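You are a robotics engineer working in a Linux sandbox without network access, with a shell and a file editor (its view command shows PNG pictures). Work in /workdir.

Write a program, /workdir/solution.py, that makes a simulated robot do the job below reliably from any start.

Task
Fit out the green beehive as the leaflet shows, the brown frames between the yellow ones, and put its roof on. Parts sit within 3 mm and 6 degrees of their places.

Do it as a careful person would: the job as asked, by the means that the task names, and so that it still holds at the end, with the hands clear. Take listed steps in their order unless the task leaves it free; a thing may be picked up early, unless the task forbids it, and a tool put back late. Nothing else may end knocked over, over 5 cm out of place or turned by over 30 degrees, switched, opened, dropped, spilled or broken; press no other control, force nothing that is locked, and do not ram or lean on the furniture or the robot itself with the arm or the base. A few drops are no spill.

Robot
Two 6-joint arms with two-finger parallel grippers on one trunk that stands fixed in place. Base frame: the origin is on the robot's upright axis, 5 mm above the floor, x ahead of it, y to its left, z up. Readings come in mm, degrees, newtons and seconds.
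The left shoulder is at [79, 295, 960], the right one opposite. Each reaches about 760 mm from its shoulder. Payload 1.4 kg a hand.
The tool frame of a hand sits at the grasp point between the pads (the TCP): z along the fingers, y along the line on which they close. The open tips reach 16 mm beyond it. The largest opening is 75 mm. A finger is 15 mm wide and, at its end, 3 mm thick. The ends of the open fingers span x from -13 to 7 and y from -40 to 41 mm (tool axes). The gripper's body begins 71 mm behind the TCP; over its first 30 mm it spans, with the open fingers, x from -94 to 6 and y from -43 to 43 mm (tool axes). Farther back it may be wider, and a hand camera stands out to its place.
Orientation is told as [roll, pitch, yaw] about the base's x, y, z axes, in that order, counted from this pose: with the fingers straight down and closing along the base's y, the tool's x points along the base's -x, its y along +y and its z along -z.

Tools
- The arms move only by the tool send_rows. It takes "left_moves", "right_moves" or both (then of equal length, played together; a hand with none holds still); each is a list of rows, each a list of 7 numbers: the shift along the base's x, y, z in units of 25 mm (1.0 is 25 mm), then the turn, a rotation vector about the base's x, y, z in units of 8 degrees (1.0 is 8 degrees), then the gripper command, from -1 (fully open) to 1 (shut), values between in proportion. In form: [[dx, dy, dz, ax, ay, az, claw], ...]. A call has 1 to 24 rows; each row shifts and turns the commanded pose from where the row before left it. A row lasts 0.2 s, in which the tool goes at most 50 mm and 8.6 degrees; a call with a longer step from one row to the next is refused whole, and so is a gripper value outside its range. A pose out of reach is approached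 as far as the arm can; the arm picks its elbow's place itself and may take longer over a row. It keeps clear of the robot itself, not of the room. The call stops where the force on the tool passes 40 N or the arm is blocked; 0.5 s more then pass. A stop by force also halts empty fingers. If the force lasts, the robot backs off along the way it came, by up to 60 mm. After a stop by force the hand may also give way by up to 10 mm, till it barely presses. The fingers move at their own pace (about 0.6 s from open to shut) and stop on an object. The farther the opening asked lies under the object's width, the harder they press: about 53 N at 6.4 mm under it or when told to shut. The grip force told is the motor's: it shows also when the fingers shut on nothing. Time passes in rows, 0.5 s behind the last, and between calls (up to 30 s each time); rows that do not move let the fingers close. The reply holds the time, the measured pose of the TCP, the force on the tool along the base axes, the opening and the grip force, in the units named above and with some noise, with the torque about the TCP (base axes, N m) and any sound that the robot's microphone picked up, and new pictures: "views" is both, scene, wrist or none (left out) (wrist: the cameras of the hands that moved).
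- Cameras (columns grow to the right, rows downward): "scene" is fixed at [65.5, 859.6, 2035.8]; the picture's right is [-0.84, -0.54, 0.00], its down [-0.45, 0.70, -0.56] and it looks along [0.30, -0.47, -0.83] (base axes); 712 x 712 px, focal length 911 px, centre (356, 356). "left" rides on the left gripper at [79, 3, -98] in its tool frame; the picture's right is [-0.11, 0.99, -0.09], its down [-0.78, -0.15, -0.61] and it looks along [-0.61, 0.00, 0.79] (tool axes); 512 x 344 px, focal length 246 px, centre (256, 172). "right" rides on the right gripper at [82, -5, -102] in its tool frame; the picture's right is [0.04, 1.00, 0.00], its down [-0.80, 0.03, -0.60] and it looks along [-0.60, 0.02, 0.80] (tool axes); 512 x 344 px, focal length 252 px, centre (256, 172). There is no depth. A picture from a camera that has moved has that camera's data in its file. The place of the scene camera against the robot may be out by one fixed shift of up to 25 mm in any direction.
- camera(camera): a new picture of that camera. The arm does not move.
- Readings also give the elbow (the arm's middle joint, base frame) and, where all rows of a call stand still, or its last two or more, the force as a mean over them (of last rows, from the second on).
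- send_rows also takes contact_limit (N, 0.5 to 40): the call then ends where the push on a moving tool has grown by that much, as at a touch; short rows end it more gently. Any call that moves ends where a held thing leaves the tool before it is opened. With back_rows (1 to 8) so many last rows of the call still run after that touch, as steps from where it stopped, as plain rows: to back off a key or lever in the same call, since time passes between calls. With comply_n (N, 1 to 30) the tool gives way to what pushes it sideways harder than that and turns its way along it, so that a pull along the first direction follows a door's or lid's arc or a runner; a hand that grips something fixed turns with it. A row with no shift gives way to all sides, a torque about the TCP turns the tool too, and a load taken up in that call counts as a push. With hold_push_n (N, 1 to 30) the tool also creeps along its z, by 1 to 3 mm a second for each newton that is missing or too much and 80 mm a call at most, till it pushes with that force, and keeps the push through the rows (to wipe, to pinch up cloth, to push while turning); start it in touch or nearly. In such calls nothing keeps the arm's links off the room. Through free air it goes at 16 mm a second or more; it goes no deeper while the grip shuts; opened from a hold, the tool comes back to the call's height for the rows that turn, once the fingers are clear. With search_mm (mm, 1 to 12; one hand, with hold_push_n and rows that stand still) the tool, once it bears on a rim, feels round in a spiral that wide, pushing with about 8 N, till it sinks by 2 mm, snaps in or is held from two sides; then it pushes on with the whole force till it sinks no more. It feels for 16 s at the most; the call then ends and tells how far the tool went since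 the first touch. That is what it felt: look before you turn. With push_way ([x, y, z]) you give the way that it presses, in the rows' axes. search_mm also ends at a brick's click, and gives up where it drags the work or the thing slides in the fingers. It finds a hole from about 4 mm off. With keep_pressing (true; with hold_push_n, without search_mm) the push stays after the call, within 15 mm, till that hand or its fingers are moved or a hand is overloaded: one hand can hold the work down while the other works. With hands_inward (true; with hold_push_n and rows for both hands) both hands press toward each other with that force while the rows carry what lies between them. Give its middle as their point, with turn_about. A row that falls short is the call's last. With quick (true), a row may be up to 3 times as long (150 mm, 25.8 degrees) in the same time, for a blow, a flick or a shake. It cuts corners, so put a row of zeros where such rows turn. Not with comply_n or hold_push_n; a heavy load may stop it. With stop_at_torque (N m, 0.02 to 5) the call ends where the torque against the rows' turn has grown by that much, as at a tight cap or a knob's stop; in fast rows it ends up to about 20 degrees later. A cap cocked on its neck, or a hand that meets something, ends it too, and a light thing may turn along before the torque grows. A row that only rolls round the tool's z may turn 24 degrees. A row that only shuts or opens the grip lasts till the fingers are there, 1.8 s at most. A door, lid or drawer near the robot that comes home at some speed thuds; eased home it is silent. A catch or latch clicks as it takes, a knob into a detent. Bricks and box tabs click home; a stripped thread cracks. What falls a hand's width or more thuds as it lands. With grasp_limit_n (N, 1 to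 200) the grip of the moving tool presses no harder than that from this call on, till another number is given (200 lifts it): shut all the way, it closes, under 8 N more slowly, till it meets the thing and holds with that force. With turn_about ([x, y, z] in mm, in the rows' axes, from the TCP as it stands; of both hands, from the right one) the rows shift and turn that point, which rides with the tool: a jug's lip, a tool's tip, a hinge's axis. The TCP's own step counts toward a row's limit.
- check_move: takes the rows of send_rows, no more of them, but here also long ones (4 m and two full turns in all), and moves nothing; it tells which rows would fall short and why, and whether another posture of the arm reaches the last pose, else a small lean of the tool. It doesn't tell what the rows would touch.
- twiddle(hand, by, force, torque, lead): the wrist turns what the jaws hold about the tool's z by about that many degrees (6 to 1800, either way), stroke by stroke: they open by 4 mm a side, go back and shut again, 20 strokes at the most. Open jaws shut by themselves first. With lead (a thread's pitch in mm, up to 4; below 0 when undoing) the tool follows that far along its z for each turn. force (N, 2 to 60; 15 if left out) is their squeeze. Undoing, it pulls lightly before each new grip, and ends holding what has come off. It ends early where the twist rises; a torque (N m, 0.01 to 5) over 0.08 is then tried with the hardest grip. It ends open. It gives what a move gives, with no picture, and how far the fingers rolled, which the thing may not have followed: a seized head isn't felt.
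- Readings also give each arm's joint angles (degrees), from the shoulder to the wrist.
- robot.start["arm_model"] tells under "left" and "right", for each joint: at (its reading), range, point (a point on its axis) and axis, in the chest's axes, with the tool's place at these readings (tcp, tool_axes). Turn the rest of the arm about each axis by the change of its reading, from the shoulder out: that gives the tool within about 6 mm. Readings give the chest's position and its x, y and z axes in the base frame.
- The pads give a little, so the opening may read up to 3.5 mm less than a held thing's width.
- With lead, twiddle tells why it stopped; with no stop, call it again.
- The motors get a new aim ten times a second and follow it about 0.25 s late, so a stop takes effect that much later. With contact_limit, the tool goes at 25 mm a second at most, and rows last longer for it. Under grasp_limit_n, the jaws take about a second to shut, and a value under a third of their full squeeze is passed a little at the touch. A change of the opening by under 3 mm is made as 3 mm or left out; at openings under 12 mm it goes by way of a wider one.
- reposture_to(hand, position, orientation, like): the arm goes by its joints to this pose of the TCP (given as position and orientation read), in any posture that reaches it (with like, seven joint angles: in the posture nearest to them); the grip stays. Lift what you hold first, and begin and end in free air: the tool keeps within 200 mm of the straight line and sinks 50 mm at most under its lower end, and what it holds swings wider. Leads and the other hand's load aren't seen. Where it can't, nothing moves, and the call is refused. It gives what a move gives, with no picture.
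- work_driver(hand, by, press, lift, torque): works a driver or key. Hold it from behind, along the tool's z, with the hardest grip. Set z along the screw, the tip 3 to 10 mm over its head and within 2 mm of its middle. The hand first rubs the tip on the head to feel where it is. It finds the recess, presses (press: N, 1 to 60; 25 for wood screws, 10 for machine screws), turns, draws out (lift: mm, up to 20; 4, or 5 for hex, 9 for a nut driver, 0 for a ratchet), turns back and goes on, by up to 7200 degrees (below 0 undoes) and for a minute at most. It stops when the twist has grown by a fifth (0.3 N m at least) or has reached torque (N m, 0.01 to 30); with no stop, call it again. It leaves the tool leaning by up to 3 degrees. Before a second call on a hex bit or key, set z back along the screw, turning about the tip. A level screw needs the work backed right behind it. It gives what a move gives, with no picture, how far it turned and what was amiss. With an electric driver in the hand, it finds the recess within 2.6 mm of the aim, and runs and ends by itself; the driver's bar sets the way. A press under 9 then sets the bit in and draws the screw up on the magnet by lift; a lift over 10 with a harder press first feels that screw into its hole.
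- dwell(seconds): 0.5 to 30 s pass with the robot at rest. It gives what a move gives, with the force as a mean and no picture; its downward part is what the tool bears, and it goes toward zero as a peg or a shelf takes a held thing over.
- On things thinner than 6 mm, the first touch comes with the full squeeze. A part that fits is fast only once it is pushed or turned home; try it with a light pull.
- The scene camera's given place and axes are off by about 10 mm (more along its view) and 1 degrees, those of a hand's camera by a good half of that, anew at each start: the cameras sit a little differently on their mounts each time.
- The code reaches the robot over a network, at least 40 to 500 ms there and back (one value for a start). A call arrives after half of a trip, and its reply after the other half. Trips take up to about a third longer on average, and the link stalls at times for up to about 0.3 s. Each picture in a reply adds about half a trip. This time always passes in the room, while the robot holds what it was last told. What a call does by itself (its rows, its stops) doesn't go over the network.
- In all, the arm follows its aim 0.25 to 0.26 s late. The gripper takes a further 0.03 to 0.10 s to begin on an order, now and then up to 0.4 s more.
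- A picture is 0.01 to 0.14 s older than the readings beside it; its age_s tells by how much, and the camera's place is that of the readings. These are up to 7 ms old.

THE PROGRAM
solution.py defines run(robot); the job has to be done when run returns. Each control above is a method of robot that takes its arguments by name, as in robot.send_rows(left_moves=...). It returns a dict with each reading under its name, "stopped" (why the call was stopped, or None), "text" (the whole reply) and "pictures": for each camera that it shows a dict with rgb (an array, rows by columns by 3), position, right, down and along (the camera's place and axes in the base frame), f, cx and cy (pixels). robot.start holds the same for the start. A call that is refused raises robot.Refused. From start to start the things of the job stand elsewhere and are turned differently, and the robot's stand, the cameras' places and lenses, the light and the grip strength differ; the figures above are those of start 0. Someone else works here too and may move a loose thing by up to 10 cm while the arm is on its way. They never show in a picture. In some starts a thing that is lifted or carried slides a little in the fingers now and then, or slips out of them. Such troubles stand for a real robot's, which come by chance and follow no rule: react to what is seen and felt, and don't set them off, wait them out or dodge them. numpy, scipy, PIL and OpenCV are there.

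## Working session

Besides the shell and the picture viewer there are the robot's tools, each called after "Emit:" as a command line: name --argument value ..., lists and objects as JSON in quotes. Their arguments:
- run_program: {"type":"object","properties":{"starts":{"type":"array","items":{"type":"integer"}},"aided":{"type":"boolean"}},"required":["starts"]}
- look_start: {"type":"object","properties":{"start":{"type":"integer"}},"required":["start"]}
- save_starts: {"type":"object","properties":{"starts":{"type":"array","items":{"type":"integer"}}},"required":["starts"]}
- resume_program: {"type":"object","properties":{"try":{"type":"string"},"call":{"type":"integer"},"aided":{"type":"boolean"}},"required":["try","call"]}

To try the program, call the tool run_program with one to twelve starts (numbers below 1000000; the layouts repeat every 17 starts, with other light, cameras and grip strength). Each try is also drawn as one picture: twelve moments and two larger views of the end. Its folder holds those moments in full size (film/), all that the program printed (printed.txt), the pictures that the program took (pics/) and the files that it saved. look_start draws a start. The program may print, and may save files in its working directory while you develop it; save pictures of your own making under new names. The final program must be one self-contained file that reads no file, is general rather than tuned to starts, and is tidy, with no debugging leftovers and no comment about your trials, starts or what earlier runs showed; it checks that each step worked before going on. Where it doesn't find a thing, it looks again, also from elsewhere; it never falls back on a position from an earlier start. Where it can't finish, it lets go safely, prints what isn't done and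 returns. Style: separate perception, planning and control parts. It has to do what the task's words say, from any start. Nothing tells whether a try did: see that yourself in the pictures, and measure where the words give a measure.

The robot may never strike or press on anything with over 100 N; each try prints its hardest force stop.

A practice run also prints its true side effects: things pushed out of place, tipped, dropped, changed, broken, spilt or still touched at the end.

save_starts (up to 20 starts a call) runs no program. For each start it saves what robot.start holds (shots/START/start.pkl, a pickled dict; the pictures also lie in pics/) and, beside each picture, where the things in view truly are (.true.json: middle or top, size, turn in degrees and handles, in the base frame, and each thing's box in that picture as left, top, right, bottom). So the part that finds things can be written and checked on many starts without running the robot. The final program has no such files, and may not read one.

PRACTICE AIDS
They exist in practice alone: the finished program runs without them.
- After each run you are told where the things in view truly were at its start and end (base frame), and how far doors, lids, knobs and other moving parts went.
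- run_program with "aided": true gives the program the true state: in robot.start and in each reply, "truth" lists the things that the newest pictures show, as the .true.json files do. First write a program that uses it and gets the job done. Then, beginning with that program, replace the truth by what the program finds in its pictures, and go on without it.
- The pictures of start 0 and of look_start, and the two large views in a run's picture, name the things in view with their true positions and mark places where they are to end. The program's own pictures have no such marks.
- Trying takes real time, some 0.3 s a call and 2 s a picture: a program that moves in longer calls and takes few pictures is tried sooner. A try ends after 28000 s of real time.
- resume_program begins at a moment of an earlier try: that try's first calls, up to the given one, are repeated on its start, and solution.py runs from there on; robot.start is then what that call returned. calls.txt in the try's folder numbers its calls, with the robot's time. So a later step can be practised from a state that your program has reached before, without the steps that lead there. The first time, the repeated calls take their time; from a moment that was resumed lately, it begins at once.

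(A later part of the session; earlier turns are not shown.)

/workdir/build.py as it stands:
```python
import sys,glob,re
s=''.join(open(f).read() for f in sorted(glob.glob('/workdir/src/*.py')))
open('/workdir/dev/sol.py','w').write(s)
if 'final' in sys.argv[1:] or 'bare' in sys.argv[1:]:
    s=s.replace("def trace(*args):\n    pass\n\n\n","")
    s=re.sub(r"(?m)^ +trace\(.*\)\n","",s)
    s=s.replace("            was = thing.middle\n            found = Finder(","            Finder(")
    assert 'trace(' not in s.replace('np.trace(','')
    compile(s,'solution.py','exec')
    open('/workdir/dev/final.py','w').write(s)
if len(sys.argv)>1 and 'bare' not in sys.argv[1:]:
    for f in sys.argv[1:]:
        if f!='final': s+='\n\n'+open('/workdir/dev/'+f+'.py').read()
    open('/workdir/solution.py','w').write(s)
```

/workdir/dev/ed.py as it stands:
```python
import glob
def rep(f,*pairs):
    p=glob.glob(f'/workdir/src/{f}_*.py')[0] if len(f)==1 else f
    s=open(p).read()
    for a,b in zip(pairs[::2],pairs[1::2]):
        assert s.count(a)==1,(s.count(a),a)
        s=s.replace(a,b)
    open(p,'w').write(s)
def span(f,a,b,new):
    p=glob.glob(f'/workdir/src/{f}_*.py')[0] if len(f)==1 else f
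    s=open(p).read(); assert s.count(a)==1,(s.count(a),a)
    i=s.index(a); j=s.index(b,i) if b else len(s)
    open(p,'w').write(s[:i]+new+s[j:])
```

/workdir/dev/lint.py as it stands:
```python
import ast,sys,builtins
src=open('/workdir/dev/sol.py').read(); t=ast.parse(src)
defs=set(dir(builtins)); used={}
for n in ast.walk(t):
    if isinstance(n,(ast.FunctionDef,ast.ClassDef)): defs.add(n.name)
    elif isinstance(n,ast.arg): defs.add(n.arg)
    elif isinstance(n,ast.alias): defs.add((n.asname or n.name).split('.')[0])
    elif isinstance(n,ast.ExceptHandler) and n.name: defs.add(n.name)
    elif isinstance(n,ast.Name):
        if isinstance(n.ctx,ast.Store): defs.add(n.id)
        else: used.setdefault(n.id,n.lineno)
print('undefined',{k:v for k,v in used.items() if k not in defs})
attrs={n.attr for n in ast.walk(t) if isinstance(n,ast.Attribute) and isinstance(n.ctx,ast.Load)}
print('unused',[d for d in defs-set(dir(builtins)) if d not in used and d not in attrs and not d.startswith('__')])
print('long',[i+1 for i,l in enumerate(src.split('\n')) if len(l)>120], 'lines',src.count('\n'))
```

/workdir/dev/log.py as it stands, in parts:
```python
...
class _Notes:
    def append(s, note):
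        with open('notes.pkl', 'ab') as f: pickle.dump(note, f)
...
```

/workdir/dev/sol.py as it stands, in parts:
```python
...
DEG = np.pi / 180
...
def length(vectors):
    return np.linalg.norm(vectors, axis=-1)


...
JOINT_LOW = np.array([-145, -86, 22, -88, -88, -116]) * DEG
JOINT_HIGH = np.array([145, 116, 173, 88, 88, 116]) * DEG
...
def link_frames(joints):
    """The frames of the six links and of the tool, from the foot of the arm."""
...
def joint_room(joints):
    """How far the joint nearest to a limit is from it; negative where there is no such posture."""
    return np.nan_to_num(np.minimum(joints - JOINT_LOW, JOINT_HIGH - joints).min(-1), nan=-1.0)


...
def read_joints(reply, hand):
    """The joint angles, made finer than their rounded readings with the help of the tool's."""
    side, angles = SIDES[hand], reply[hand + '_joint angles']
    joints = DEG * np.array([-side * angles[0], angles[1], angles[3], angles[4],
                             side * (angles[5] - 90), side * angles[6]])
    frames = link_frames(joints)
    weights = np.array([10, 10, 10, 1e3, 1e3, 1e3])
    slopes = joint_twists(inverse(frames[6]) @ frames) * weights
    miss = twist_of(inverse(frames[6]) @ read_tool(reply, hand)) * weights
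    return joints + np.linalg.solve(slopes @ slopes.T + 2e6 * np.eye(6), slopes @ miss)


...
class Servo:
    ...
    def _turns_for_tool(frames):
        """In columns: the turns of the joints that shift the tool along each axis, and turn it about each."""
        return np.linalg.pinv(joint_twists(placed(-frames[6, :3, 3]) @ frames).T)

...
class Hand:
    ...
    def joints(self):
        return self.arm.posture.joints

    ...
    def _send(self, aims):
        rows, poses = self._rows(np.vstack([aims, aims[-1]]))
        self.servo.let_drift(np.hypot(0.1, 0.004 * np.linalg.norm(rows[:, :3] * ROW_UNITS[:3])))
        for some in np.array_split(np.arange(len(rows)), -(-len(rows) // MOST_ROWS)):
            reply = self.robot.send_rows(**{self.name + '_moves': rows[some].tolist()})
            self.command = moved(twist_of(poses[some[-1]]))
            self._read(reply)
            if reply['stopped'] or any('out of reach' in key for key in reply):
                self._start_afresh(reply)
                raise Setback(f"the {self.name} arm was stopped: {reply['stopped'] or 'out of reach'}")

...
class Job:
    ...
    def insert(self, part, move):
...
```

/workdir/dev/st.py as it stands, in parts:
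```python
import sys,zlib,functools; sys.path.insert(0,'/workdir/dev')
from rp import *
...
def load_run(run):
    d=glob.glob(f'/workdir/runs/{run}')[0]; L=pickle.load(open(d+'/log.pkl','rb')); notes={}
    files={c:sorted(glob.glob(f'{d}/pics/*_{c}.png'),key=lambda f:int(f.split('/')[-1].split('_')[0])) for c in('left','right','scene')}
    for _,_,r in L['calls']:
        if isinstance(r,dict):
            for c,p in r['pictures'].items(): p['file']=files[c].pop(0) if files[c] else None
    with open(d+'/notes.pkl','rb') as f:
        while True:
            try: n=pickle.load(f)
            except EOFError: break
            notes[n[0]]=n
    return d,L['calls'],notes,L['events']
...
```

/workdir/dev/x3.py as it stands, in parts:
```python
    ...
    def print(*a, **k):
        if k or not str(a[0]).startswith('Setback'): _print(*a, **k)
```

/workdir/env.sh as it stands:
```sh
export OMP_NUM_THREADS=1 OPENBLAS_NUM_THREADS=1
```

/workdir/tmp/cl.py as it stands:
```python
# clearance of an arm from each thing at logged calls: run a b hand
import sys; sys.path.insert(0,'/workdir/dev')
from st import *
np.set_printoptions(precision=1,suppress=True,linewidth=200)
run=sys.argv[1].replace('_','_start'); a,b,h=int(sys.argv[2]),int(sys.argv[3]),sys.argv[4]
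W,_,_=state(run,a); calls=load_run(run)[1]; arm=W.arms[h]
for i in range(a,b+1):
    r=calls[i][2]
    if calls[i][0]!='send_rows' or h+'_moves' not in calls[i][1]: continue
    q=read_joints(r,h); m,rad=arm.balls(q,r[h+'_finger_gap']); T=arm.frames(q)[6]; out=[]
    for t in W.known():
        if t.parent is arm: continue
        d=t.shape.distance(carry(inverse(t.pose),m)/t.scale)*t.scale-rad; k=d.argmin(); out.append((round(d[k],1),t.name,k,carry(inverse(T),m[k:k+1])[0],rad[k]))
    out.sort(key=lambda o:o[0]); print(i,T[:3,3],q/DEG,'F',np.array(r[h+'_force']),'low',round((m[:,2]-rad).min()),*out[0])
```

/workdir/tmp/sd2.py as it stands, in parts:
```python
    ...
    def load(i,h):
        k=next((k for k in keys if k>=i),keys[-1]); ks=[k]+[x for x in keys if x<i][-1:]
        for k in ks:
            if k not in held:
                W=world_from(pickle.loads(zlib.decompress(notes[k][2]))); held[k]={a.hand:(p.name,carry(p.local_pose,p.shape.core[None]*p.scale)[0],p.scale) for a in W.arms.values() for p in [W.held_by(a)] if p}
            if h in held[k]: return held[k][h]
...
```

```bash
cd /workdir; . ./env.sh; cat > tmp/jump.py <<'E'
import sys; sys.path.insert(0,'/workdir/dev')
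from st import *
np.set_printoptions(precision=1,suppress=True,linewidth=200)
for d in sorted(glob.glob('/workdir/runs/'+sys.argv[1].replace('_','_start'))):
    try: calls=pickle.load(open(d+'/log.pkl','rb'))['calls']
    except Exception: continue
    el=[];fo=[]
    for i,(n,kw,r) in enumerate(calls):
        if n!='send_rows' or isinstance(r,str): continue
        h=next(iter(kw))[:-6]; el.append((r[h+'_joint angles'][3],i)); fo.append((round(float(length(np.array(r[h+'_force'])))),i))
    print(d.split('/')[-1],'elbow',sorted(el)[:2],sum(e<32 for e,_ in el),'force',sorted(fo)[::-1][:3])
E
python tmp/jump.py '02[567]_*'; python - <<'E'
import pickle
s=pickle.load(open('/workdir/shots/0/start.pkl','rb'))
print([j['range'] for j in s['arm_model']['left']['joints']] if 'joints' in s['arm_model']['left'] else s['arm_model']['left'].keys())
E
```

```text
025_start105 elbow [(36.3, 814), (38.5, 861)] 0 force [(7, 392), (6, 1053), (6, 897)]
025_start113 elbow [(29.2, 1069), (29.6, 1121)] 6 force [(7, 1071), (7, 319), (6, 1030)]
025_start117 elbow [(31.9, 180), (35.8, 417)] 1 force [(10, 955), (7, 954), (7, 876)]
025_start120 elbow [(27.8, 898), (34.6, 377)] 1 force [(8, 1156), (7, 1153), (7, 1115)]
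025_start121 elbow [(34.4, 370), (35.0, 662)] 0 force [(6, 900), (6, 659), (6, 128)]
025_start122 elbow [(30.8, 668), (32.3, 786)] 1 force [(5, 958), (5, 945), (5, 943)]
025_start123 elbow [(29.9, 865), (32.5, 844)] 1 force [(9, 305), (7, 865), (6, 862)]
025_start124 elbow [(23.7, 320), (24.6, 321)] 13 force [(19, 977), (8, 1160), (8, 971)]
025_start125 elbow [(26.1, 475), (27.9, 1094)] 5 force [(6, 1304), (6, 1222), (6, 1148)]
025_start126 elbow [(25.8, 648), (34.0, 1005)] 1 force [(8, 1000), (7, 1015), (7, 1014)]
025_start127 elbow [(28.2, 351), (31.2, 289)] 3 force [(14, 216), (14, 205), (13, 222)]
025_start128 elbow [(33.2, 821), (35.2, 873)] 0 force [(8, 879), (8, 801), (6, 873)]
026_start113 elbow [(42.3, 793), (44.0, 1041)] 0 force [(6, 1110), (6, 1071), (6, 1067)]
026_start117 elbow [(36.0, 601), (36.0, 1125)] 0 force [(7, 1075), (7, 269), (7, 174)]
026_start129 elbow [(34.5, 907), (35.3, 636)] 0 force [(6, 923), (6, 910), (6, 907)]
026_start130 elbow [(32.0, 416), (32.8, 421)] 0 force [(6, 910), (6, 906), (6, 903)]
026_start131 elbow [(31.2, 712), (37.6, 703)] 1 force [(9, 743), (8, 850), (7, 742)]
026_start132 elbow [(30.2, 302), (34.4, 307)] 1 force [(7, 378), (7, 353), (6, 896)]
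026_start133 elbow [(29.3, 806), (29.7, 801)] 2 force [(28, 881), (7, 1014), (7, 202)]
026_start134 elbow [(35.6, 191), (35.7, 192)] 0 force [(6, 890), (6, 874), (6, 833)]
026_start135 elbow [(20.4, 483), (39.1, 285)] 1 force [(8, 598), (6, 930), (5, 950)]
026_start136 elbow [(27.8, 744), (32.6, 865)] 1 force [(7, 492), (6, 658), (6, 430)]
026_start137 elbow [(32.7, 921), (36.5, 554)] 0 force [(8, 1024), (7, 1023), (7, 941)]
026_start138 elbow [(43.8, 640), (44.5, 852)] 0 force [(9, 847), (9, 784), (7, 879)]
027_start139 elbow [(29.1, 801), (30.5, 800)] 4 force [(6, 866), (6, 851), (6, 786)]
027_start140 elbow [(36.4, 411), (41.6, 785)] 0 force [(8, 1004), (7, 1000), (7, 543)]
027_start141 elbow [(32.9, 191), (36.2, 818)] 0 force [(6, 771), (6, 673), (5, 968)]
027_start142 elbow [(28.0, 453), (30.4, 455)] 2 force [(7, 944), (7, 762), (6, 996)]
027_start143 elbow [(26.5, 775), (29.3, 774)] 4 force [(7, 965), (7, 961), (6, 777)]
027_start144 elbow [(27.5, 341), (33.6, 462)] 1 force [(7, 980), (7, 904), (7, 764)]
027_start145 elbow [(39.8, 681), (40.0, 576)] 0 force [(8, 883), (7, 518), (6, 920)]
027_start146 elbow [(33.9, 611), (34.6, 386)] 0 force [(6, 909), (6, 647), (5, 919)]
027_start147 elbow [(38.5, 351), (41.1, 691)] 0 force [(7, 980), (6, 193), (5, 977)]
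027_start148 elbow [(26.9, 970), (28.8, 1136)] 4 force [(13, 970), (8, 573), (7, 1200)]
027_start149 elbow [(30.1, 298), (38.0, 300)] 1 force [(10, 639), (7, 638), (6, 875)]
027_start150 elbow [(33.0, 782), (33.1, 777)] 0 force [(8, 875), (6, 910), (6, 907)]
dict_keys(['at', 'range', 'point', 'axis', 'slides', 'tcp', 'tool_axes'])
```

```bash
cd /workdir; . ./env.sh; python - <<'E'
import pickle
s=pickle.load(open('/workdir/shots/0/start.pkl','rb'))
print(s['arm_model']['left']['range'])
E
tmp/t 026_133 820 900 150; python tmp/cl.py 026_133 876 884 right;  python tmp/cl.py 026_133 876 884 left; tmp/t 025_124 965 985 150; tmp/t 025_127 195 225 150
```

```text
[[-148.0, 173.0], [-88.0, 118.0], [0.0, 0.0], [2.0, 175.0], [-88.0, 88.0], [2.0, 178.0], [-118.0, 118.0]]
822 lifted [-0.4 -0.0 -0.3 -0.0 0.5 -0.0] gap 38.1 feed :85/40
824 HEARD/STOPPED thud stopped in row 8 (right hand): the held thing left the tool; the commanded pose is now the measured one
825 SETBACK the right arm was stopped: stopped in row 8 (right hand): the held thing left the tool; the commanded pose is now the measured one
833 sought feed bung 0.86/80 True [293. -99. 11.]
833 MOVE ('feed bung', 'r-40 w38 [0.0 0.0 20.5]', 1.3, 'seat')
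844 before grasp [0.1 -0.4 0.8 -0.1 -0.9 0.4] gap 54.1 feed :78/62
847 lifted [-0.2 0.2 0.5 0.3 -2.1 0.3] gap 38.4 feed :83/41
855 lookout [-12. 60. 33. 66. -55. 50.]
862 hover 8.2 aim [0. 0.] [-0.7 -1.0 9.6] [-0.1 0.2 0.1] max 9.7 hive:78/209,79/409 feed :78/43,63/8
865 lined [-0.2 -0. ] [-0.1 0.5 11.7] [0.1 0.0 0.1] max 11.8 
868 stroke [0.3 -1.1 1.9] [-0.9 0.2 0.1] max 2.4 hive:80/231,79/399 feed :78/41,60/10
871 home 2.5 [0.6 -0.9 2.0] [-0.1 0.4 0.0] max 2.2 hive:80/194,78/394 feed :77/44,54/6
874 home 6 [0.8 -0.8 2.0] [0.1 0.3 0.0] max 2.2 hive:79/192,80/400 feed :75/46,58/8
877 home 11 [0.6 -0.6 2.1] [0.3 0.3 0.1] max 2.2 hive:76/191,80/384 feed :74/44,57/7
880 home 18 [0.4 -0.7 1.8] [0.1 0.4 -0.0] max 2.0 hive:80/176,79/374 feed :73/43,58/7
884 home 27 [-0.3 -0.1 0.9] [0.4 0.4 -0.1] max 1.1 hive:83/167,80/370 feed :66/50,55/8
889 examine 0.78/55 0.77/59
889 SEATED feed bung [-0.2 -0.5 -0.3 0.2 -0.4 0.0] hive:86/129,80/388 crown:80/85,68/69
889 MOVE ('cell plug', 'r32 w30 [0.0 0.0 20.5]', 2.1, 'seat')
878 [ 591.  -155.3  160. ] [   0.3   54.8   60.8   52.3   44.4 -103.3] F [-3.1  0.5  3.6] low 128 4.4 crown board 20 [-6.1 20.7 14.8] 1.45
881 [ 589.  -157.2  142. ] [   0.9   58.7   54.7   59.    40.1 -101.3] F [-2.8  1.4 27.9] low 118 -7.1 crown board 56 [-27.5 -22.8 -13. ] 3.73
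882 [ 591.1 -155.2  159.5] [   0.3   54.7   61.3   51.7   44.6 -103.5] F [-2.6  1.4  0.9] low 127 4.0 crown board 20 [-6.1 20.5 14.8] 1.45
967 stroke [0.1 1.3 8.2] [0.1 0.0 -0.0] max 8.2 hive:82/128,77/297 feed :59/16,55/6
970 home 2.5 [0.2 3.2 7.7] [1.1 -0.1 -0.2] max 8.2 hive:87/111,77/302 feed :64/46,62/7
973 home 6 [0.0 3.3 7.2] [1.7 -0.4 -0.3] max 8.0 hive:88/110,77/281 feed :61/38,55/5
976 home 11 [-0.2 3.3 7.5] [1.3 -0.1 -0.3] max 8.0 hive:87/112,76/291 feed :60/40,51/5
980 home 18 [0.5 3.8 7.5] [1.7 -0.3 -0.2] max 8.2 hive:86/102,76/298 feed :65/40,58/7
981 HEARD/STOPPED None stopped in row 14 (right hand): the arm was blocked; the commanded pose is now the measured one
983 SETBACK the right arm was stopped: stopped in row 14 (right hand): the arm was blocked; the commanded pose is now the measured one
983 MOVE ('feed bung', 'r51 w39 [0.0 0.2 21.5]', 3.5, 'seat')
206 before grasp [28.6 1.6 9.8 -0.2 1.7 -0.0] gap 14.0 feede:84/86
209 SETBACK the feeder is not between the fingers
209 MOVE ('feeder', 'l60 w2 [23.8 -16.1 77.1]', 8.0, 'seat')
222 before grasp [27.3 2.0 9.1 -0.1 2.1 -0.1] gap 14.0 feede:84/76
225 SETBACK the feeder is not between the fingers
225 MOVE ('feeder', 'l32 w2 [23.8 0.0 77.1]', 8.4, 'table')
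```

```bash
cd /workdir; . ./env.sh; cd dev; python - <<'E'
from ed import rep, span
rep('a','''def ball_row(''','''def unstretched(joints, least_elbow=18 * DEG):
    """Bends an elbow that is nearly straight. Shoulder and wrist make up for it, so the tool hardly moves."""
    return joints + np.maximum(least_elbow - joints[..., 2:3], 0) * (0, -0.49, 1, -0.51, 0, 0)


def ball_row(''')
rep('g','''    def _turns_for_tool(frames):
        """In columns: the turns of the joints that shift the tool along each axis, and turn it about each."""
        return''','''    def _turns_for_tool(joints):
        """In columns: the turns of the joints that shift the tool along each axis, and turn it about each."""
        frames = link_frames(unstretched(joints, 28 * DEG))
        return''',
'cls._turns_for_tool(link_frames(joints))','cls._turns_for_tool(joints)',
'self._turns_for_tool(frames)','self._turns_for_tool(joints)',
'link_frames(np.clip(aims, JOINT_LOW - 4 * DEG * (np.arange(6) == 2), JOINT_HIGH))','link_frames(np.clip(unstretched(aims), self.LEAST_AIM, JOINT_HIGH))',
'''    ALLOWED_TURN = 1.2 * DEG
''','''    ALLOWED_TURN = 1.2 * DEG
    LEAST_AIM = JOINT_LOW * (1, 1, 0, 1, 1, 1)
''',
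'if not np.isfinite(path).all():','if joint_room(unstretched(path)).min() < -7 * DEG:')
E
cd ..; python build.py; python dev/lint.py; cat src/e_planning.py
```

```text
undefined {}
unused ['args', '_']
long [] lines 3159


# ======================================================================================================
# Planning: room to move
# ======================================================================================================

LINK_BALL_COUNT = sum(len(balls) for balls in LINK_BALLS.values())
UPPER_ARM_COUNT = len(LINK_BALLS[1])
OUTWARD = np.array([[np.cos(angle), np.sin(angle), -0.45] for angle in np.arange(-40, 61, 20) * DEG])


class Room:
    """Tells how near an arm, with what it holds, comes to anything else.

    `poses` overrides where things are (None: nowhere). `load` is the held thing and its pose in the tool.
    In transit the other arm counts too, and the height over the table counts only in part, which keeps
    the way above things that somebody may have moved.
    """

    FAR = 40.0

    def __init__(self, world, arm, gap, load=None, poses=None, in_transit=False):
        self.arm, self.gap = arm, gap
        poses = {**{thing: thing.pose for thing in world.known()}, **(poses or {})}
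        self.things = [(thing, inverse(pose)) for thing, pose in poses.items()
                       if pose is not None and not (load and thing is load[0])]
        self.load = carry(load[1], load[0].skin) if load else None
        self.trunk = carry(world.base.pose, TRUNK)
        self.shoulder = carry(arm.foot.pose, np.outer((-60, -25, 5), Z))
        other = world.other(arm)
        self.other = other.balls(other.posture.joints, other.posture.gap) if in_transit else None
        self.height_share = 0.25 if in_transit else 1
        self.near_edge = world.table[:, 0].min() - 10
        # What stands behind the kit is unknown, so a leaning fence keeps the arm over the kit.
        self.fence = (np.vstack([world.table, (450, 600), (450, -600)]) @ OUTWARD[:, :2].T).max(0) + 70

    def _from_surroundings(self, points, radii):
        gaps = np.full(points.shape[:-1], self.FAR) + radii
        for thing, back in self.things:
            shape, local = thing.shape, carry(back, points) / thing.scale
            near = (np.abs(local - shape.middle) - (shape.bounds[1] - shape.middle)).max(-1) * thing.scale < gaps
            gaps[near] = np.minimum(gaps[near], shape.distance(local[near]) * thing.scale)
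        trunk = outside(np.abs(points - self.trunk.mean(0)) - np.ptp(self.trunk, axis=0) / 2 - 18 * np.any(radii))
        fence = (self.fence - points @ OUTWARD.T).min(-1)
        return [(each - radii).min(1) for each in (gaps, trunk, fence, points[..., 2] * self.height_share)]

    def clearance(self, joints):
        return np.concatenate([self.clearances(some).min(1) for some in np.array_split(joints, 1 + len(joints) // 100)])

    def clearances(self, joints):
        """For each row of joint angles, the distance from each kind of obstacle. Bulky parts count as bigger."""
        middles, radii = self.arm.balls(joints, self.gap)
        bulky = radii > 13
        gaps = self._from_surroundings(middles[:, UPPER_ARM_COUNT:], (radii + 4 * bulky)[UPPER_ARM_COUNT:])
        hand = bulky & (np.arange(len(radii)) >= LINK_BALL_COUNT) | (np.arange(len(radii)) == LINK_BALL_COUNT)
        spots, sizes = middles[:, hand], radii[hand]
        if self.load is not None:
            load = carry(self.arm.frames(joints)[:, 6], self.load)
            gaps += self._from_surroundings(load, 0) + [load[..., 0].mean(1) - self.near_edge]
            spots, sizes = np.concatenate([spots, load[:, ::4]], 1), np.r_[sizes, np.zeros(len(self.load[::4]))]
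        own = np.concatenate([middles[:, :UPPER_ARM_COUNT], np.tile(self.shoulder, (len(joints), 1, 1))], 1)
        gaps.append(ball_gaps(spots, sizes, own, np.full(own.shape[1], 50)))
        if self.other is not None:
            spots = np.concatenate([spots, middles[:, :LINK_BALL_COUNT]], 1)
            gaps.append(ball_gaps(spots, np.r_[sizes, radii[:LINK_BALL_COUNT]], *self.other))
        return np.transpose(gaps)


def ball_gaps(middles, radii, other_middles, other_radii):
    squares = (middles ** 2).sum(-1)[..., None] + (other_middles ** 2).sum(-1)[..., None, :] \
        - 2 * middles @ other_middles.swapaxes(-1, -2)
    return (np.sqrt(np.abs(squares)) - radii[:, None] - other_radii).min((-1, -2))


class PathFinder:
    """Finds a way through joint space that keeps a margin, except close to its ends."""

    LEVERS = np.array([550, 550, 400, 260, 200, 140])

    def __init__(self, room, start, goal, random, margin):
        self.room, self.ends, self.random, self.margin = room, np.array([start, goal]), random, margin
        gaps = room.clearances(self.ends)
        self.at_ends = np.minimum(gaps, gaps.min(1, keepdims=True).clip(margin / 2, margin)) - 2

    def find(self):
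        """The corners of the way, or None."""
        corners = list(self.ends) if self._joins(*self.ends) else self._grow_trees()
        return self._tightened(corners) if corners and self.room.load is not None else corners

    def _is_free(self, steps):
        growth = self.margin ** 2 / 5000 * length((steps[:, None] - self.ends) * self.LEVERS)
        needed = np.minimum((self.at_ends + growth[..., None]).min(1), self.margin)
        return (self.room.clearances(steps) >= needed).all(1)

    def _free_part(self, first, last):
        steps = np.linspace(first, last, int(length((last - first) * self.LEVERS) / 20) + 2)
        return steps[np.logical_and.accumulate(self._is_free(steps))]

    def _joins(self, first, last):
        steps = self._free_part(first, last)
        return len(steps) > 0 and np.allclose(steps[-1], last)

    def _nearest(self, tree, joints):
        return min(tree, key=lambda branch: length((branch[-1] - joints) * self.LEVERS))

    def _round(self, joints, spread, count):
        return np.clip(joints + spread * self.random.normal(size=(count, 6)), JOINT_LOW + 4 * DEG, JOINT_HIGH - 4 * DEG)

    def _raised(self, joints):
        """A posture that has the tool somewhat higher and aside, but not turned."""
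        raised = solve_joints(placed(30 * self.random.normal(size=(8, 3)) + 45 * Z) @ link_frames(joints)[6])
        return next(iter(raised[joint_room(raised) > 3 * DEG]), joints)

    def _grow_trees(self):
        start, goal = self.ends
        trees, upward = ([[start]], [[goal]]), np.array([0, -0.7, -0.7, 0, 0, 0])
        for attempt in range(450):
            side, spread = attempt % 2, min(0.06 + 0.005 * attempt, 0.6)
            target = self._round(start + (goal - start) * self.random.random() + spread * upward, spread, 1)[0]
            branch = self._nearest(trees[side], target)
            if attempt % 4 < 2:
                target = self._raised(branch[-1])
            steps = self._free_part(branch[-1], target)
            if len(steps) > 1:
                trees[side].append(branch + [steps[-1]])
                halves = [trees[side][-1], self._nearest(trees[1 - side], steps[-1])]
                if self._joins(steps[-1], halves[1][-1]):
                    return self._shortened(halves[side] + halves[1 - side][::-1])
        return None

    def _shortened(self, corners):
        last = next((i for i in range(len(corners) - 1, 1, -1) if self._joins(corners[0], corners[i])), 1)
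        return corners if len(corners) == 1 else [corners[0]] + self._shortened(corners[last:])

    def _tightened(self, corners):
        """Shifts the corners so that the load goes a short way, low and level."""
        for spread, index in itertools.product(np.geomspace(0.4, 0.04, 14), range(1, len(corners) - 1)):
            trials = np.vstack([corners[index], self._round(corners[index], spread, 300)])
            steps = np.concatenate([np.linspace(corners[index - 1], trials, 5, axis=1)[:, :-1],
                                    np.linspace(trials, corners[index + 1], 5, axis=1)], 1)
            tools = self.room.arm.foot.pose @ link_frames(steps)[:, :, 6]
            tilts = length(tools[..., 2, :3] - link_frames(self.ends[1])[6, 2, :3])
            costs = (length(np.diff(tools[..., :3, 3], axis=1)) + 40 * length(np.diff(steps, axis=1))).sum(1) \
                * (1 + tools[..., 2, 3] / 100 + 3 * tilts).mean(1)
            better = np.argsort(costs)[:min(30, (costs < costs[0]).sum())]
            for step in (4, 2, 6, 1, 7):
                better = better[self._is_free(steps[better, step])] if len(better) else better
            corners[index] = next((trial for trial in trials[better[:3]] if self._joins(corners[index - 1], trial)
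                                   and self._joins(trial, corners[index + 1])), corners[index])
        return corners


def short_of_end(corners, distance):
    """The way as far as where the tool comes within `distance` of its end; only its start if that is near."""
    end = link_frames(corners[-1])[6, :3, 3]
    for index in reversed(range(len(corners) - 1)):
        steps = np.linspace(corners[index], corners[index + 1], 40)
        far = steps[length(link_frames(steps)[:, 6, :3, 3] - end) > distance]
        if len(far):
            return corners[:index + 1] + [far[-1]] * bool(length(far[-1] - far[0]) > 8 * DEG)
    return corners[:1]


# ======================================================================================================
# Planning: the leaflet's steps
# ======================================================================================================

@dataclass
class Gate:
    """A narrow opening that a part enters at `distance` before its place.

    The section that enters lies `depth` behind the part's leading face. It has `play` to either side
    along the two axes across the way. Over an open `porch` it enters higher by so much, and is then lowered.
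    """
    distance: float
    play: tuple
    depth: float = 0.0
    porch: float = 0.0


def ear_gates(depth):
    """A part that hangs by two ears passes the rim of the box, and then two pairs of spacers."""
    return Gate(23.5, (4, 1.3), depth), Gate(6.7, (1.1, 4), depth)


@dataclass(eq=False)
class Seat:
    """Where a part belongs on its host, and the straight way in, which is `depth` long.

    A part that runs in guides may wedge there. Within its play it has a `lean` from the wall, to give the
    hand room. A part that stops short is pushed with each of `pushes` newtons in turn. One that `covers`
    hides the parts before it.
    """
    part: str
    host: str
    place: tuple
    depth: float
    gates: tuple
    way_out: tuple = (0, 0, 1)
    guided: bool = False
    lean: float = 0.0
    pushes: tuple = (0, 2, 5)
    covers: bool = False
    allowance: float = 2.5

    @property
    def tight(self):
        return max(self.pushes) > 10

    @property
    def roomy(self):
        return min(self.gates[-1].play) > 2

    def pose(self, world):
        """A part with much play makes up for most of what its host is out of place."""
        host = world[self.host]
        amends = sum((seat.pose(world) - host.pose)[:3, 3] for seat in SEATS if self.roomy and seat.part == self.host)
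        return placed(amends * np.array([0.7, 0.7, 0])) @ host.pose @ placed(np.multiply(self.place, host.scale)) \
            @ turned(0, self.lean)

    def pose_for(self, part, world):
        """The seat's pose at the heading that is nearest to the part's."""
        return max(self.pose(world) @ HANDLING[self.part].turns, key=lambda pose: pose[:3, 0] @ part.pose[:3, 0])

    def holds(self, part, world):
        """Whether the part sits in this seat."""
        miss = inverse(self.pose_for(part, world)) @ part.pose
        middle = part.shape.middle * part.scale
        turn = twist_of(miss)[3:] * (1, 1, HANDLING[self.part].headings < 3)
        return length(carry(miss, middle[None])[0] - middle) < self.allowance and length(turn) < 5 * DEG

    def has_taken(self, part, world):
        """Whether the part has passed the last gate."""
        misses = carry(part.pose, part.corners) - carry(self.pose_for(part, world), part.corners)
        way_out = unit(self.exit(world))
        return (misses @ way_out).max() < self.gates[-1].distance * part.scale - 2 * (1 + self.gates[-1].porch) \
            and length(np.cross(misses.mean(0), way_out)) < 4.5

    def exit(self, world):
        """From its place to where the part is clear of its host."""
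        host = world[self.host]
        return host.pose[:3, :3] @ self.way_out * (self.depth * host.scale + 18)

    def is_barred(self, part, world):
        """Whether something that is no part of the hive stands in the part's way in."""
        poses = placed(np.outer((0, 0.5, 1), self.exit(world))) @ self.pose(world)
        return any(depth > -5 and world['hive'] not in thing.stack
                   for pose in poses for thing, depth in world.overlaps(part, pose).items())


SLIDE_WAY = dict(depth=38, gates=(Gate(37.4, (0.9, 1.1)),), guided=True, lean=2 * DEG, pushes=(0, 0.5, 2, 5))
PLUG_WAY = dict(depth=8.4, gates=(Gate(8.4, (0.85, 0.85)),), pushes=(2.5, 6, 11, 18, 27))
FRAME_GATES = (Gate(91.9, (6, 5)), *ear_gates(91.9))
SEATS = [
    Seat('landing board', 'hive', (ENTRANCE_X, FRONT - 26, 7.6), 32.3, (Gate(32.3, (0.8, 3), porch=2.8),), (0, -1, 0),
         guided=True, lean=DEG, pushes=(0, 0, 0.7, 1.5)),
    Seat('entrance slide', 'hive', (ENTRANCE_X, FRONT - 2.4, 21.8), **SLIDE_WAY),
    Seat('vent slide', 'hive', (VENT_X, FRONT - 2.4, 21.8), **SLIDE_WAY),
    Seat('feeder', 'hive', (79.3, 0, 49), 93.5, (Gate(86, (4, 6)), Gate(70, (4, 3.8)), *ear_gates(70))),
    Seat('float', 'feeder', (0, 0, 4.3), 89, (Gate(79.4, (2.1, 2.2)),), allowance=2.2),
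    Seat('excluder', 'hive', (40.3, 0, 15.7), 127, (Gate(103.3, (5, 1.5)), *ear_gates(103.3))),
    Seat('brood frame', 'hive', (-21.9, 0, 27.1), 115.4, FRAME_GATES),
    Seat('brood frame', 'hive', (-56, 0, 27.1), 115.4, FRAME_GATES),
    Seat('honey frame', 'hive', (12.2, 0, 27.1), 115.4, FRAME_GATES),
    Seat('honey frame', 'hive', (-90, 0, 27.1), 115.4, FRAME_GATES),
    Seat('crown board', 'hive', (0, 0, 134.9), 7.6, (Gate(7.6, (1.3, 1.1)),), covers=True),
    Seat('feed bung', 'crown board', FEED_HOLE + (-0.9,), **PLUG_WAY),
    Seat('cell plug', 'crown board', CELL_HOLE + (-0.9,), **PLUG_WAY),
    Seat('roof', 'hive', (0, 0, 131.8), 29.2, (Gate(10.7, (2.4, 2.4)),), covers=True),
]


# ======================================================================================================
# Planning: grasps and regrasps
# ======================================================================================================

@dataclass
class Pinch:
    """A place at which the pads can hold a part, the line on which they close, and the width there."""
    point: tuple
    across: np.ndarray
    width: float
    cost: float = 0.0


@dataclass
class Handling:
    """How a part can be held, at how many headings it is alike, its newtons, and whether it stands safely."""
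    pinches: list
    headings: int
    weight: float
    stands: bool = True

    @property
    def turns(self):
        return turned(2, np.arange(self.headings) * 2 * np.pi / self.headings)
< truncated lines 300-470 >
..._grips(part), part, seat))

    def haul(self, things, rating):
        """A Move that hauls one of the things a little way, so that `rating` gives much less; or None.

        A thing is hauled again, or a longer way, only where nothing else will do.
        """
        enough, failed = rating() - 2, [move.part for move in self.failures if move.hauled]
        ways = (36, 72, 108) if np.isinf(enough) else (36,)
        things = [thing for thing in things
                  if thing in self.first_poses and self.hauls[thing] < len(ways) and failed.count(thing) < 3]
        self.world.note_table()
        return next(filter(None, (self._haul(things, way, rating, enough) for way in ways)), None)

    def _haul(self, things, way, rating, enough):
        options = []
        for thing in things:
            for pose in self._places_near(thing, way):
                with self.world.supposing(thing, pose):
                    options.append((rating(), thing, pose))
        for cost, thing, pose in sorted(options, key=lambda option: option[0])[:10]:
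            grips = varied(self._givers(thing), 0.15, 15) if cost < enough else []
            with self.world.supposing(thing, pose):
                moves = [Move(thing, grip, pose, grip.cost + self._rate_tools(
                    grip.arm, grip.width, (pose @ grip.tool)[None], thing, 0 * Z)[0], hauled=True) for grip in grips]
            if np.isfinite(least_cost(moves)):
                return min(moves, key=cost_of)
        return None

    def clear_away(self, things, rating):
        """A Move that sets one of the things down elsewhere, so that `rating` gives much less; or None."""
        moves, enough = [], rating() - 2
        for thing in things:
            with self.world.supposing(thing, placed(-1000 * Z)):
                helps = rating() < enough
            if helps and HANDLING[thing.name].stands and any(seat.part == thing.name for seat in SEATS):
                grips = varied(self._givers(thing), 0.15, 15)
                moves += grips and self._by_table(thing, grips, grips)
        return min(moves, key=cost_of, default=None)

    def _places_near(self, thing, way):
        """Free poses that far off, none of which has the thing much farther from where it first stood."""
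        world, first, middle = self.world, self.first_poses[thing], placed(thing.middle)
        shifts = placed(turned(2, np.arange(0, 360, 30) * DEG)[:, :3, 0] * way)
        poses = (shifts[:, None] @ middle @ turned(2, np.array([-14, 0, 14]) * DEG) @ inverse(middle) @ thing.pose)
        poses = poses.reshape(-1, 4, 4)
        strayed, strays = twist_of(inverse(first) @ thing.pose), twist_of(inverse(first) @ poses)
        poses = poses[(length(strays[:, :3]) < max(40, length(strayed[:3]))) & (np.abs(strays[:, 5]) < 20 * DEG)]

        def tightness(pose):
            return max(-8, world.overhang(carry(pose, thing.corners)).max() - 25, *world.overlaps(thing, pose).values())

        now = max([-8, *world.overlaps(thing, thing.pose).values()])
        return [pose for pose in poses if all(tightness(step) < now + 2 for step in between(thing.pose, pose, 3)[1:])]

    def lift(self, part):
        """The way that frees a part from what it rests in."""
        for seat in SEATS:
            if seat.part == part.name and part.parent is self.world[seat.host]:
                return seat.exit(self.world)
        low = carry(part.pose, part.skin)[:, 2].min()
        tops = [carry(host.pose, host.corners)[:, 2].max() for host in part.stack[1:]]
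        return Z * max(max(tops, default=0) - low + 16, 40)

    def opening(self, grip, part):
        """The gap at which the fingers have the most room, beside the part and beside its neighbours."""
        joints = grip.arm.joints_for(np.array([backed_off(part.pose @ grip.tool, way) for way in (0, 12, 30)]))
        gaps = np.minimum(grip.width + np.array([5, 8, 12, 16, 22]), FULL_GAP)
        return max(gaps, key=lambda gap: min((gap - grip.width) / 2, 1 + np.nanmin(
            Room(self.world, grip.arm, gap, poses={part: None}).clearance(joints), initial=Room.FAR)))

    def _outlooks(self, room, spot, eyes, margin):
        """The free postures that put the arm's camera at one of the eyes, turned to the spot; and its poses."""
        along = unit(spot - eyes)
        right = unit(np.cross(along, self.random.normal(size=eyes.shape)))
        cameras = placed(eyes, np.stack([right, np.cross(along, right), along], -1)) @ turned(0, -20 * DEG)
        joints = room.arm.joints_for(cameras @ inverse(room.arm.camera_mount))
        good = np.flatnonzero(joint_room(joints) > 5 * DEG)[:600]
        if len(good):
            good = good[room.clearance(joints[good]) > margin]
        return joints[good], cameras[good]

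    def viewpoints(self, arm, spot, height):
        """Three postures from which the arm's camera, at about this height, sees the spot from different sides."""
        load = self.world.held_by(arm)
        room = Room(self.world, arm, arm.posture.gap, load and (load, load.local_pose), in_transit=True)
        eyes = spot * (1, 1, 0) + self.random.normal(size=(2500, 3)) * (130, 130, 30) + (-60, 0, height)
        joints, cameras = self._outlooks(room, spot, eyes, height / 10 - 2)
        scene = [(thing, thing.pose) for thing in self.world.known() if thing is not load]
        back = unit(cameras[:, :3, 3] - spot)
        worth, chosen = back[:, 2] ** 2 * np.where(cast_rays(spot + 20 * Z, back, scene)[0] > 1e3, 1, 0.3), []
        while len(chosen) < 3 and worth.max(initial=0) > 0:
            chosen.append(joints[worth.argmax()])
            worth *= np.minimum(length(back - back[worth.argmax()]) / 0.8, 1)
        return chosen

    def lookout(self, move):
        """A posture from which the idle arm sees the part go into its seat across the other camera's view."""
        part, worker, arm = move.part, move.grip.arm, self.world.other(move.grip.arm)
        poses = placed(np.outer((0, 0.25, 0.6, 1), move.seat.exit(self.world))) @ move.pose
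        tools = poses @ inverse(part.local_pose)
        middles, radii = worker.balls(np.nan_to_num(worker.joints_for(np.r_[tools, backed_off(tools[:1])])), FULL_GAP)
        room = Room(self.world, arm, arm.posture.gap, in_transit=True)
        room.other = np.vstack(middles[:, radii > 7]), np.tile(radii[radii > 7], len(middles)) * 1.4
        spot = carry(tools[1], PAD_MIDDLE[None])[0] - 25 * Z
        backs = unit(self.random.normal(size=(9000, 3)) * (1, 1, 0.3) + 1.1 * Z)
        joints, cameras = self._outlooks(room, spot, spot + backs * self.random.uniform(200, 520, (9000, 1)), 38)
        eyes, hive = cameras[:, :3, 3], self.world['hive']
        aside = length(np.cross(unit(eyes - spot), unit((tools[1] @ worker.camera_mount)[:3, 3] - spot)))
        worth = aside ** 2 / np.maximum(length(eyes - spot), 200 + part.shape.radius)
        best = np.argsort(-worth)[:160]
        scene = [(thing, thing.pose) for thing in self.world.known() if thing is not part]
        points = carry(poses[1], part.shape.edge_points[::12] * part.scale)
        marks = carry(hive.pose, hive.shape.edge_points[::40] * hive.scale)
        worth = [worth[i] * in_sight(cameras[i], points, scene, middles[1], radii).mean()
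                 * in_sight(cameras[i], marks, scene + [(part, poses[1])], middles[1], radii).mean() ** 0.5
                 for i in best]
        return joints[best[np.argmax(worth)]] if worth else None

    def _rate(self, grips, part, pose, way_out):
        """For each grip: the cost of moving the part between `pose` and `way_out`, and its best heading."""
        turns = HANDLING[part.name].turns
        tools = pose @ turns[:, None] @ np.array([grip.tool for grip in grips])
        costs = np.full(tools.shape[:2], np.inf)
        for arm, width in {(grip.arm, grip.width) for grip in grips}:
            some = np.array([grip.arm is arm and grip.width == width for grip in grips])
            costs[:, some] = self._rate_tools(arm, width, tools[:, some].reshape(-1, 4, 4), part,
                                              way_out).reshape(len(turns), -1)
        return [(grip, grip.cost + cost, turn) for grip, cost, turn in zip(grips, costs.min(0), turns[costs.argmin(0)])
                if np.isfinite(cost)]

    def _rate_tools(self, arm, width, tools, part, way_out):
        shares = np.linspace(0, 1, 2 + int(length(way_out) / 45))
        joints = arm.joints_for(np.concatenate([placed(shares[:, None, None] * way_out) @ tools, [backed_off(tools)]]))
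        costs = posture_cost(joints).max(0)
        some = np.isfinite(costs)
        if some.any():
            room = Room(self.world, arm, width + 3, poses={part: None})
            gaps = room.clearance(joints[:, some].reshape(-1, 6)).reshape(len(joints), -1)
            costs[some] += np.interp(gaps.min(0), (-1.3, -0.2, 2, 4, 6), (12, 4.8, 2, 0.5, 0), left=np.inf) \
                + np.maximum(0, 15 - gaps[-2:].min(0)) / 8
        looking_down = -(tools @ arm.camera_mount)[:, 2, 2]
        return costs + 2 * (0.8 - np.minimum(looking_down, 0.8)) ** 2

    def _wary(self, grip, part):
        """A grip costs the more, the more often its like has failed."""
        count = sum(move.part is part and grip.resembles(move.grip, 0.25) for move in self.failures)
        return replace(grip, cost=grip.cost + count ** 2)

    def _grips(self, part):
        return [self._wary(grip, part) for arm in self.world.arms.values() for grip in all_grips(arm, part)]

    def _givers(self, part):
        """The grips with which the part can be taken from where it is."""
        if isinstance(part.parent, ArmModel):
            return [self._wary(Grip(part.parent, inverse(part.local_pose), part.parent.posture.gap + 1), part)]
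        return [replace(grip, tool=turn @ grip.tool, cost=cost)
                for grip, cost, turn in self._rate(self._grips(part), part, part.pose, self.lift(part))]

    def _into_seat(self, grips, part, seat):
        if not grips or seat.is_barred(part, self.world):
            return []
        pose = seat.pose(self.world)
        return [Move(part, grip, pose @ turn, cost, seat)
                for grip, cost, turn in self._rate(grips, part, pose, seat.exit(self.world))]

    def _regrasps(self, part, givers, next_moves):
        """Moves of the givers after which one of the next moves can begin."""
        handling, moves = HANDLING[part.name], []
        takers = varied([replace(move.grip, cost=move.cost) for move in next_moves], 0.15, 3 + 36 // handling.headings)
        takers = [replace(grip, tool=turn @ grip.tool) for grip in takers for turn in handling.turns]
        if givers and takers:
            moves = self._by_table(part, givers, takers) if handling.stands else []
            moves = moves or [move for arm in self.world.arms.values() for move in self._by_hand(
                part, [grip for grip in givers if grip.arm is arm], [grip for grip in takers if grip.arm is not arm])]
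        return moves

    @staticmethod
    def _reach(grips, poses, retreats=(0,)):
        """The cost of the arm's posture for each pose of a part (rows) and each grip (columns)."""
        back = placed(np.outer(retreats, -Z))[:, None]
        return np.transpose([grip.cost + posture_cost(grip.arm.joints_for(poses @ grip.tool @ back)).max(0)
                             for grip in grips])

    def free_places(self, part):
        """Upright poses on the table that are clear of everything else, and how cramped each is."""
        world = self.world
        spots = grid(*(np.arange(low, high, 30) for low, high in WORK_AREA.T), [0])
        poses = placed(spots)[:, None] @ turned(2, np.arange(0, 360, 20) * DEG)
        poses = self.random.permutation(poses.reshape(-1, 4, 4))
        outline = grid(*np.linspace(*part.shape.bounds[:, :2], 7).T, [3]) * part.scale
        poses = poses[world.overhang(poses[:, :3, 3]) < -20 - 0.15 * part.shape.radius]
        overhang, gaps = world.overhang(carry(poses, part.corners)).max(1), np.full(len(poses), 60.0)
        for thing in set(world.known()) - {part}:
            local = carry(inverse(thing.middle_pose) @ poses, outline)
            gaps = np.minimum(gaps, outside(np.abs(local) - np.ptp(thing.corners, axis=0) / 2).min(1))
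        return poses[gaps > 18][:2500], ((60 - gaps) / 30 + np.maximum(overhang, 0) / 20)[gaps > 18][:2500]

    def _by_table(self, part, givers, takers):
        """Regrasps for which the part is set down."""
        poses, cramped = self.free_places(part)
        rough, moves = cramped + sum(self._reach(grips, poses).min(1) for grips in (givers, takers)), []
        for tried, i in enumerate(np.argsort(rough)[:min(60, np.isfinite(rough).sum())]):
            taking = [cost for _, cost, _ in self._rate(takers, part, poses[i], self.SET_DOWN)]
            moves += [Move(part, grip, poses[i] @ turn, cost + min(taking) + cramped[i] + self.REGRASP_COST)
                      for grip, cost, turn in taking and self._rate(givers, part, poses[i], self.SET_DOWN)]
            if moves and tried > 8:
                break
        return moves

    def _by_hand(self, part, givers, takers):
        """Hand-overs in the free air between the arms."""
        if not givers or not takers:
            return []
        count = 1200 + 3000 // len(givers)
        draws = self.random.normal(size=(count, 6)) * (35, 50, 45, 0.7, 0.7, 0) + (375, 0, 230, 0, 0, 0)
        poses = moved(draws) @ turned(2, self.random.uniform(0, 2 * np.pi, count)) @ placed(-part.shape.middle)
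        taking = self._reach(takers, poses, (0, 70)) + (length(draws[:, 3:]) + (draws[:, 2] - 200) / 80)[:, None]
        hands, moves = [taker.balls() for taker in takers], []
        for giver, giving in zip(givers, self._reach(givers, poses, (0, 70)).T):
            apart = np.array([ball_gaps(*giver.balls(), *hand) for hand in hands])
            costs = giving[:, None] + taking + np.where(apart > 2, np.maximum(0, 15 - apart) / 3, np.inf)
            for i in np.argsort(costs.min(1))[:4 + 60 // len(givers)]:
                taker = takers[costs[i].argmin()]
                if np.isfinite(costs[i].min()) and self._can_meet(part, poses[i], (giver, taker)):
                    moves.append(Move(part, giver, poses[i], costs[i].min() + self.REGRASP_COST, taker=taker))
                    break
        return moves

    def _can_meet(self, part, pose, grips):
        arms = []
        for grip in grips:
            joints = grip.arm.joints_for(np.array([backed_off(pose @ grip.tool, way, 0) for way in (0, 70)]))
            room = Room(self.world, grip.arm, grip.width + 12, (part, inverse(grip.tool)))
            if room.clearance(joints).min() < 25:
                return False
            arms.append(grip.arm.balls(joints[0], grip.width + 12))
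        return all(ball_gaps(middles[:LINK_BALL_COUNT], radii[:LINK_BALL_COUNT], *other) > 25
                   for (middles, radii), other in (arms, arms[::-1]))
```

```bash
cd /workdir; ls runs/027_start139 runs/027_start139/film | head -40; ls runs/027_start139/pics | wc -l; ls runs/027_start139/pics | tail -8; head -c 600 runs/027_start139/calls.txt; df -h /workdir | tail -1; cat tmp/zoom.py
```

```text
runs/027_start139:
calls.txt
film
film.png
log.pkl
notes.pkl
pics
printed.txt
solution.py
trace.txt

runs/027_start139/film:
00_0s.png
01_239s.png
02_470s.png
03_767s.png
04_864s.png
05_995s.png
06_1053s.png
07_1233s.png
08_1271s.png
09_1385s.png
10_1479s.png
11_1593s.png
902
994_left.json
994_left.png
995_right.json
995_right.png
997_left.json
997_left.png
998_right.json
998_right.png
1 3.8 s send_rows
2 6.5 s send_rows
3 8.1 s send_rows
4 8.2 s camera
5 11.2 s send_rows
6 11.2 s camera
7 13.5 s send_rows
8 13.5 s camera
9 15.7 s send_rows
10 15.8 s camera
11 17.7 s send_rows
12 20.3 s send_rows
13 20.3 s camera
14 24.7 s send_rows
15 24.8 s camera
16 28.2 s send_rows
17 28.3 s camera
18 32.3 s send_rows
19 32.3 s camera
20 35.8 s send_rows
21 35.9 s camera
22 39.3 s send_rows
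23 42.5 s send_rows
24 44.0 s send_rows
25 44.1 s camera
26 47.1 s send_rows
27 47.2 s camera
28 49.4 s send_rows
29 49.4 s camera
30 51.6 s send_rows
31 51.7 s camera
32 53.6 s send_rows
33 56.2 s se/dev/vda        252G   32G   50G  39% /
import sys; sys.path.insert(0,'/workdir/dev')
from st import *
name=sys.argv[1]; R=float(sys.argv[2]); ims=[]
for a in sys.argv[3:]:
    run,i=a.split(':'); W,pic,_=state(run.replace('_','_start'),int(i))
    t=min(W.named(name),key=lambda t:min(length(t.middle-a.pose[:3,3]) for a in W.arms.values())); s=carry(inverse(pic.pose),t.middle[None]); p=pic.pixels(s)[0]; r=R*pic.focal/s[0,2]; sc=min(190/r,9)
    im=overlay(W,pic,sc,mask=False); im=cv2.copyMakeBorder(im,400,400,400,400,0); c=((p+.5)*sc).astype(int)
    if isinstance(pic.carrier,ArmModel): c=(pic.size*sc).astype(int)-c
    c=np.clip(c,-200,pic.size*sc+200).astype(int)+400; ims.append(im[c[1]-190:c[1]+190,c[0]-190:c[0]+190].copy())
tile(ims,min(4,len(ims)),labels=sys.argv[3:])
```

```bash
cd /workdir; . ./env.sh; cat > tmp/insp.py <<'E'
# log-free montage of the inspection pictures (open hive, plugs in, roof on): pattern [first last]
import sys,glob,json,cv2,numpy as np
def triples(d):
    fs=sorted(glob.glob(d+'/pics/*.png'),key=lambda f:int(f.split('/')[-1].split('_')[0])); P=[]
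    for f in fs:
        cam=f.split('_')[-1][:-4]
        if cam=='scene': P.append(None); continue
        j=json.load(open(f[:-3]+'json')); j=j.get('camera',j) if isinstance(j.get('camera'),dict) else j
        g=lambda *ks:np.array(next(j[k] for k in ks if k in j),float)
        a,dn=g('along','looks along','forward'),g('down'); P.append((f,cam,g('position'),a*np.cos(.349)+dn*np.sin(.349)*SGN,g('right'),dn))
    out=[];i=25
    while i<len(P)-2:
        t=P[i:i+3]
        if all(t) and len({p[1] for p in t})==1:
            A=sum(np.eye(3)-np.outer(p[3],p[3]) for p in t); b=sum((np.eye(3)-np.outer(p[3],p[3]))@p[2] for p in t)
            if np.linalg.eigvalsh(A)[0]>.05:
                s=np.linalg.solve(A,b)
                if all(np.linalg.norm(np.cross(s-p[2],p[3]))<35 and p[2][2]>1010 for p in t) and 700<s[2]<950: out.append((i,t,s)); i+=3; continue
        i+=1
    return out
SGN=-1
def crop(p):
    im=cv2.imread(p[0]); c=(256,172+SGN*88); ang=np.degrees(np.arctan2(p[4][0],-p[5][0]))
    M=cv2.getRotationMatrix2D(c,ang,1.0); M[:,2]+=np.array([150,125])-c
    return cv2.warpAffine(im,M,(300,250))
if __name__=='__main__':
    rows=[]; N=int(sys.argv[4]) if len(sys.argv)>4 else 3
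    for d in sorted(glob.glob('/workdir/runs/'+sys.argv[1].replace('_','_start')))[int(sys.argv[2]):int(sys.argv[3])]:
        T=triples(d); G=[]
        for k,t in enumerate(T):
            if k and t[0]-T[k-1][0]<=4: G[-1].append(t)
            else: G.append([t])
        G=[g for g in G if any(np.linalg.norm(t[2]-G[-1][0][2])<45 for t in g)]
        ims=[]
        for g in G[-N:]:
            t=min(g,key=lambda t:np.linalg.norm(t[2]-G[-1][0][2])); last=g is G[-1]
            p=min(t[1],key=lambda p:p[2][0] if last else p[3][2]); im=crop(p)
            cv2.putText(im,d.split('start')[-1]+':'+p[0].split('/')[-1][:-4],(3,14),0,.45,(0,0,255),1); ims.append(im)
        rows.append(np.hstack(ims+[ims[0]*0]*(N-len(ims))))
    if N==3: rows+=[rows[0]*0]*(len(rows)%2); rows=[np.hstack(rows[i:i+2]) for i in range(0,len(rows),2)]
    cv2.imwrite('/workdir/tmp/a.png',np.vstack(rows))
E
cat runs/027_start139/pics/994_left.json | head -c 500; python tmp/insp.py '027_*' 0 8
```

```text
{"position": [527.9, 209.7, 985.0], "right": [0.997, 0.0567, 0.0512], "down": [-0.0415, -0.1593, 0.9864], "along": [0.0641, -0.9856, -0.1565], "f": 276.3, "cx": 256.0, "cy": 172.0, "age_s": 0.034}
```

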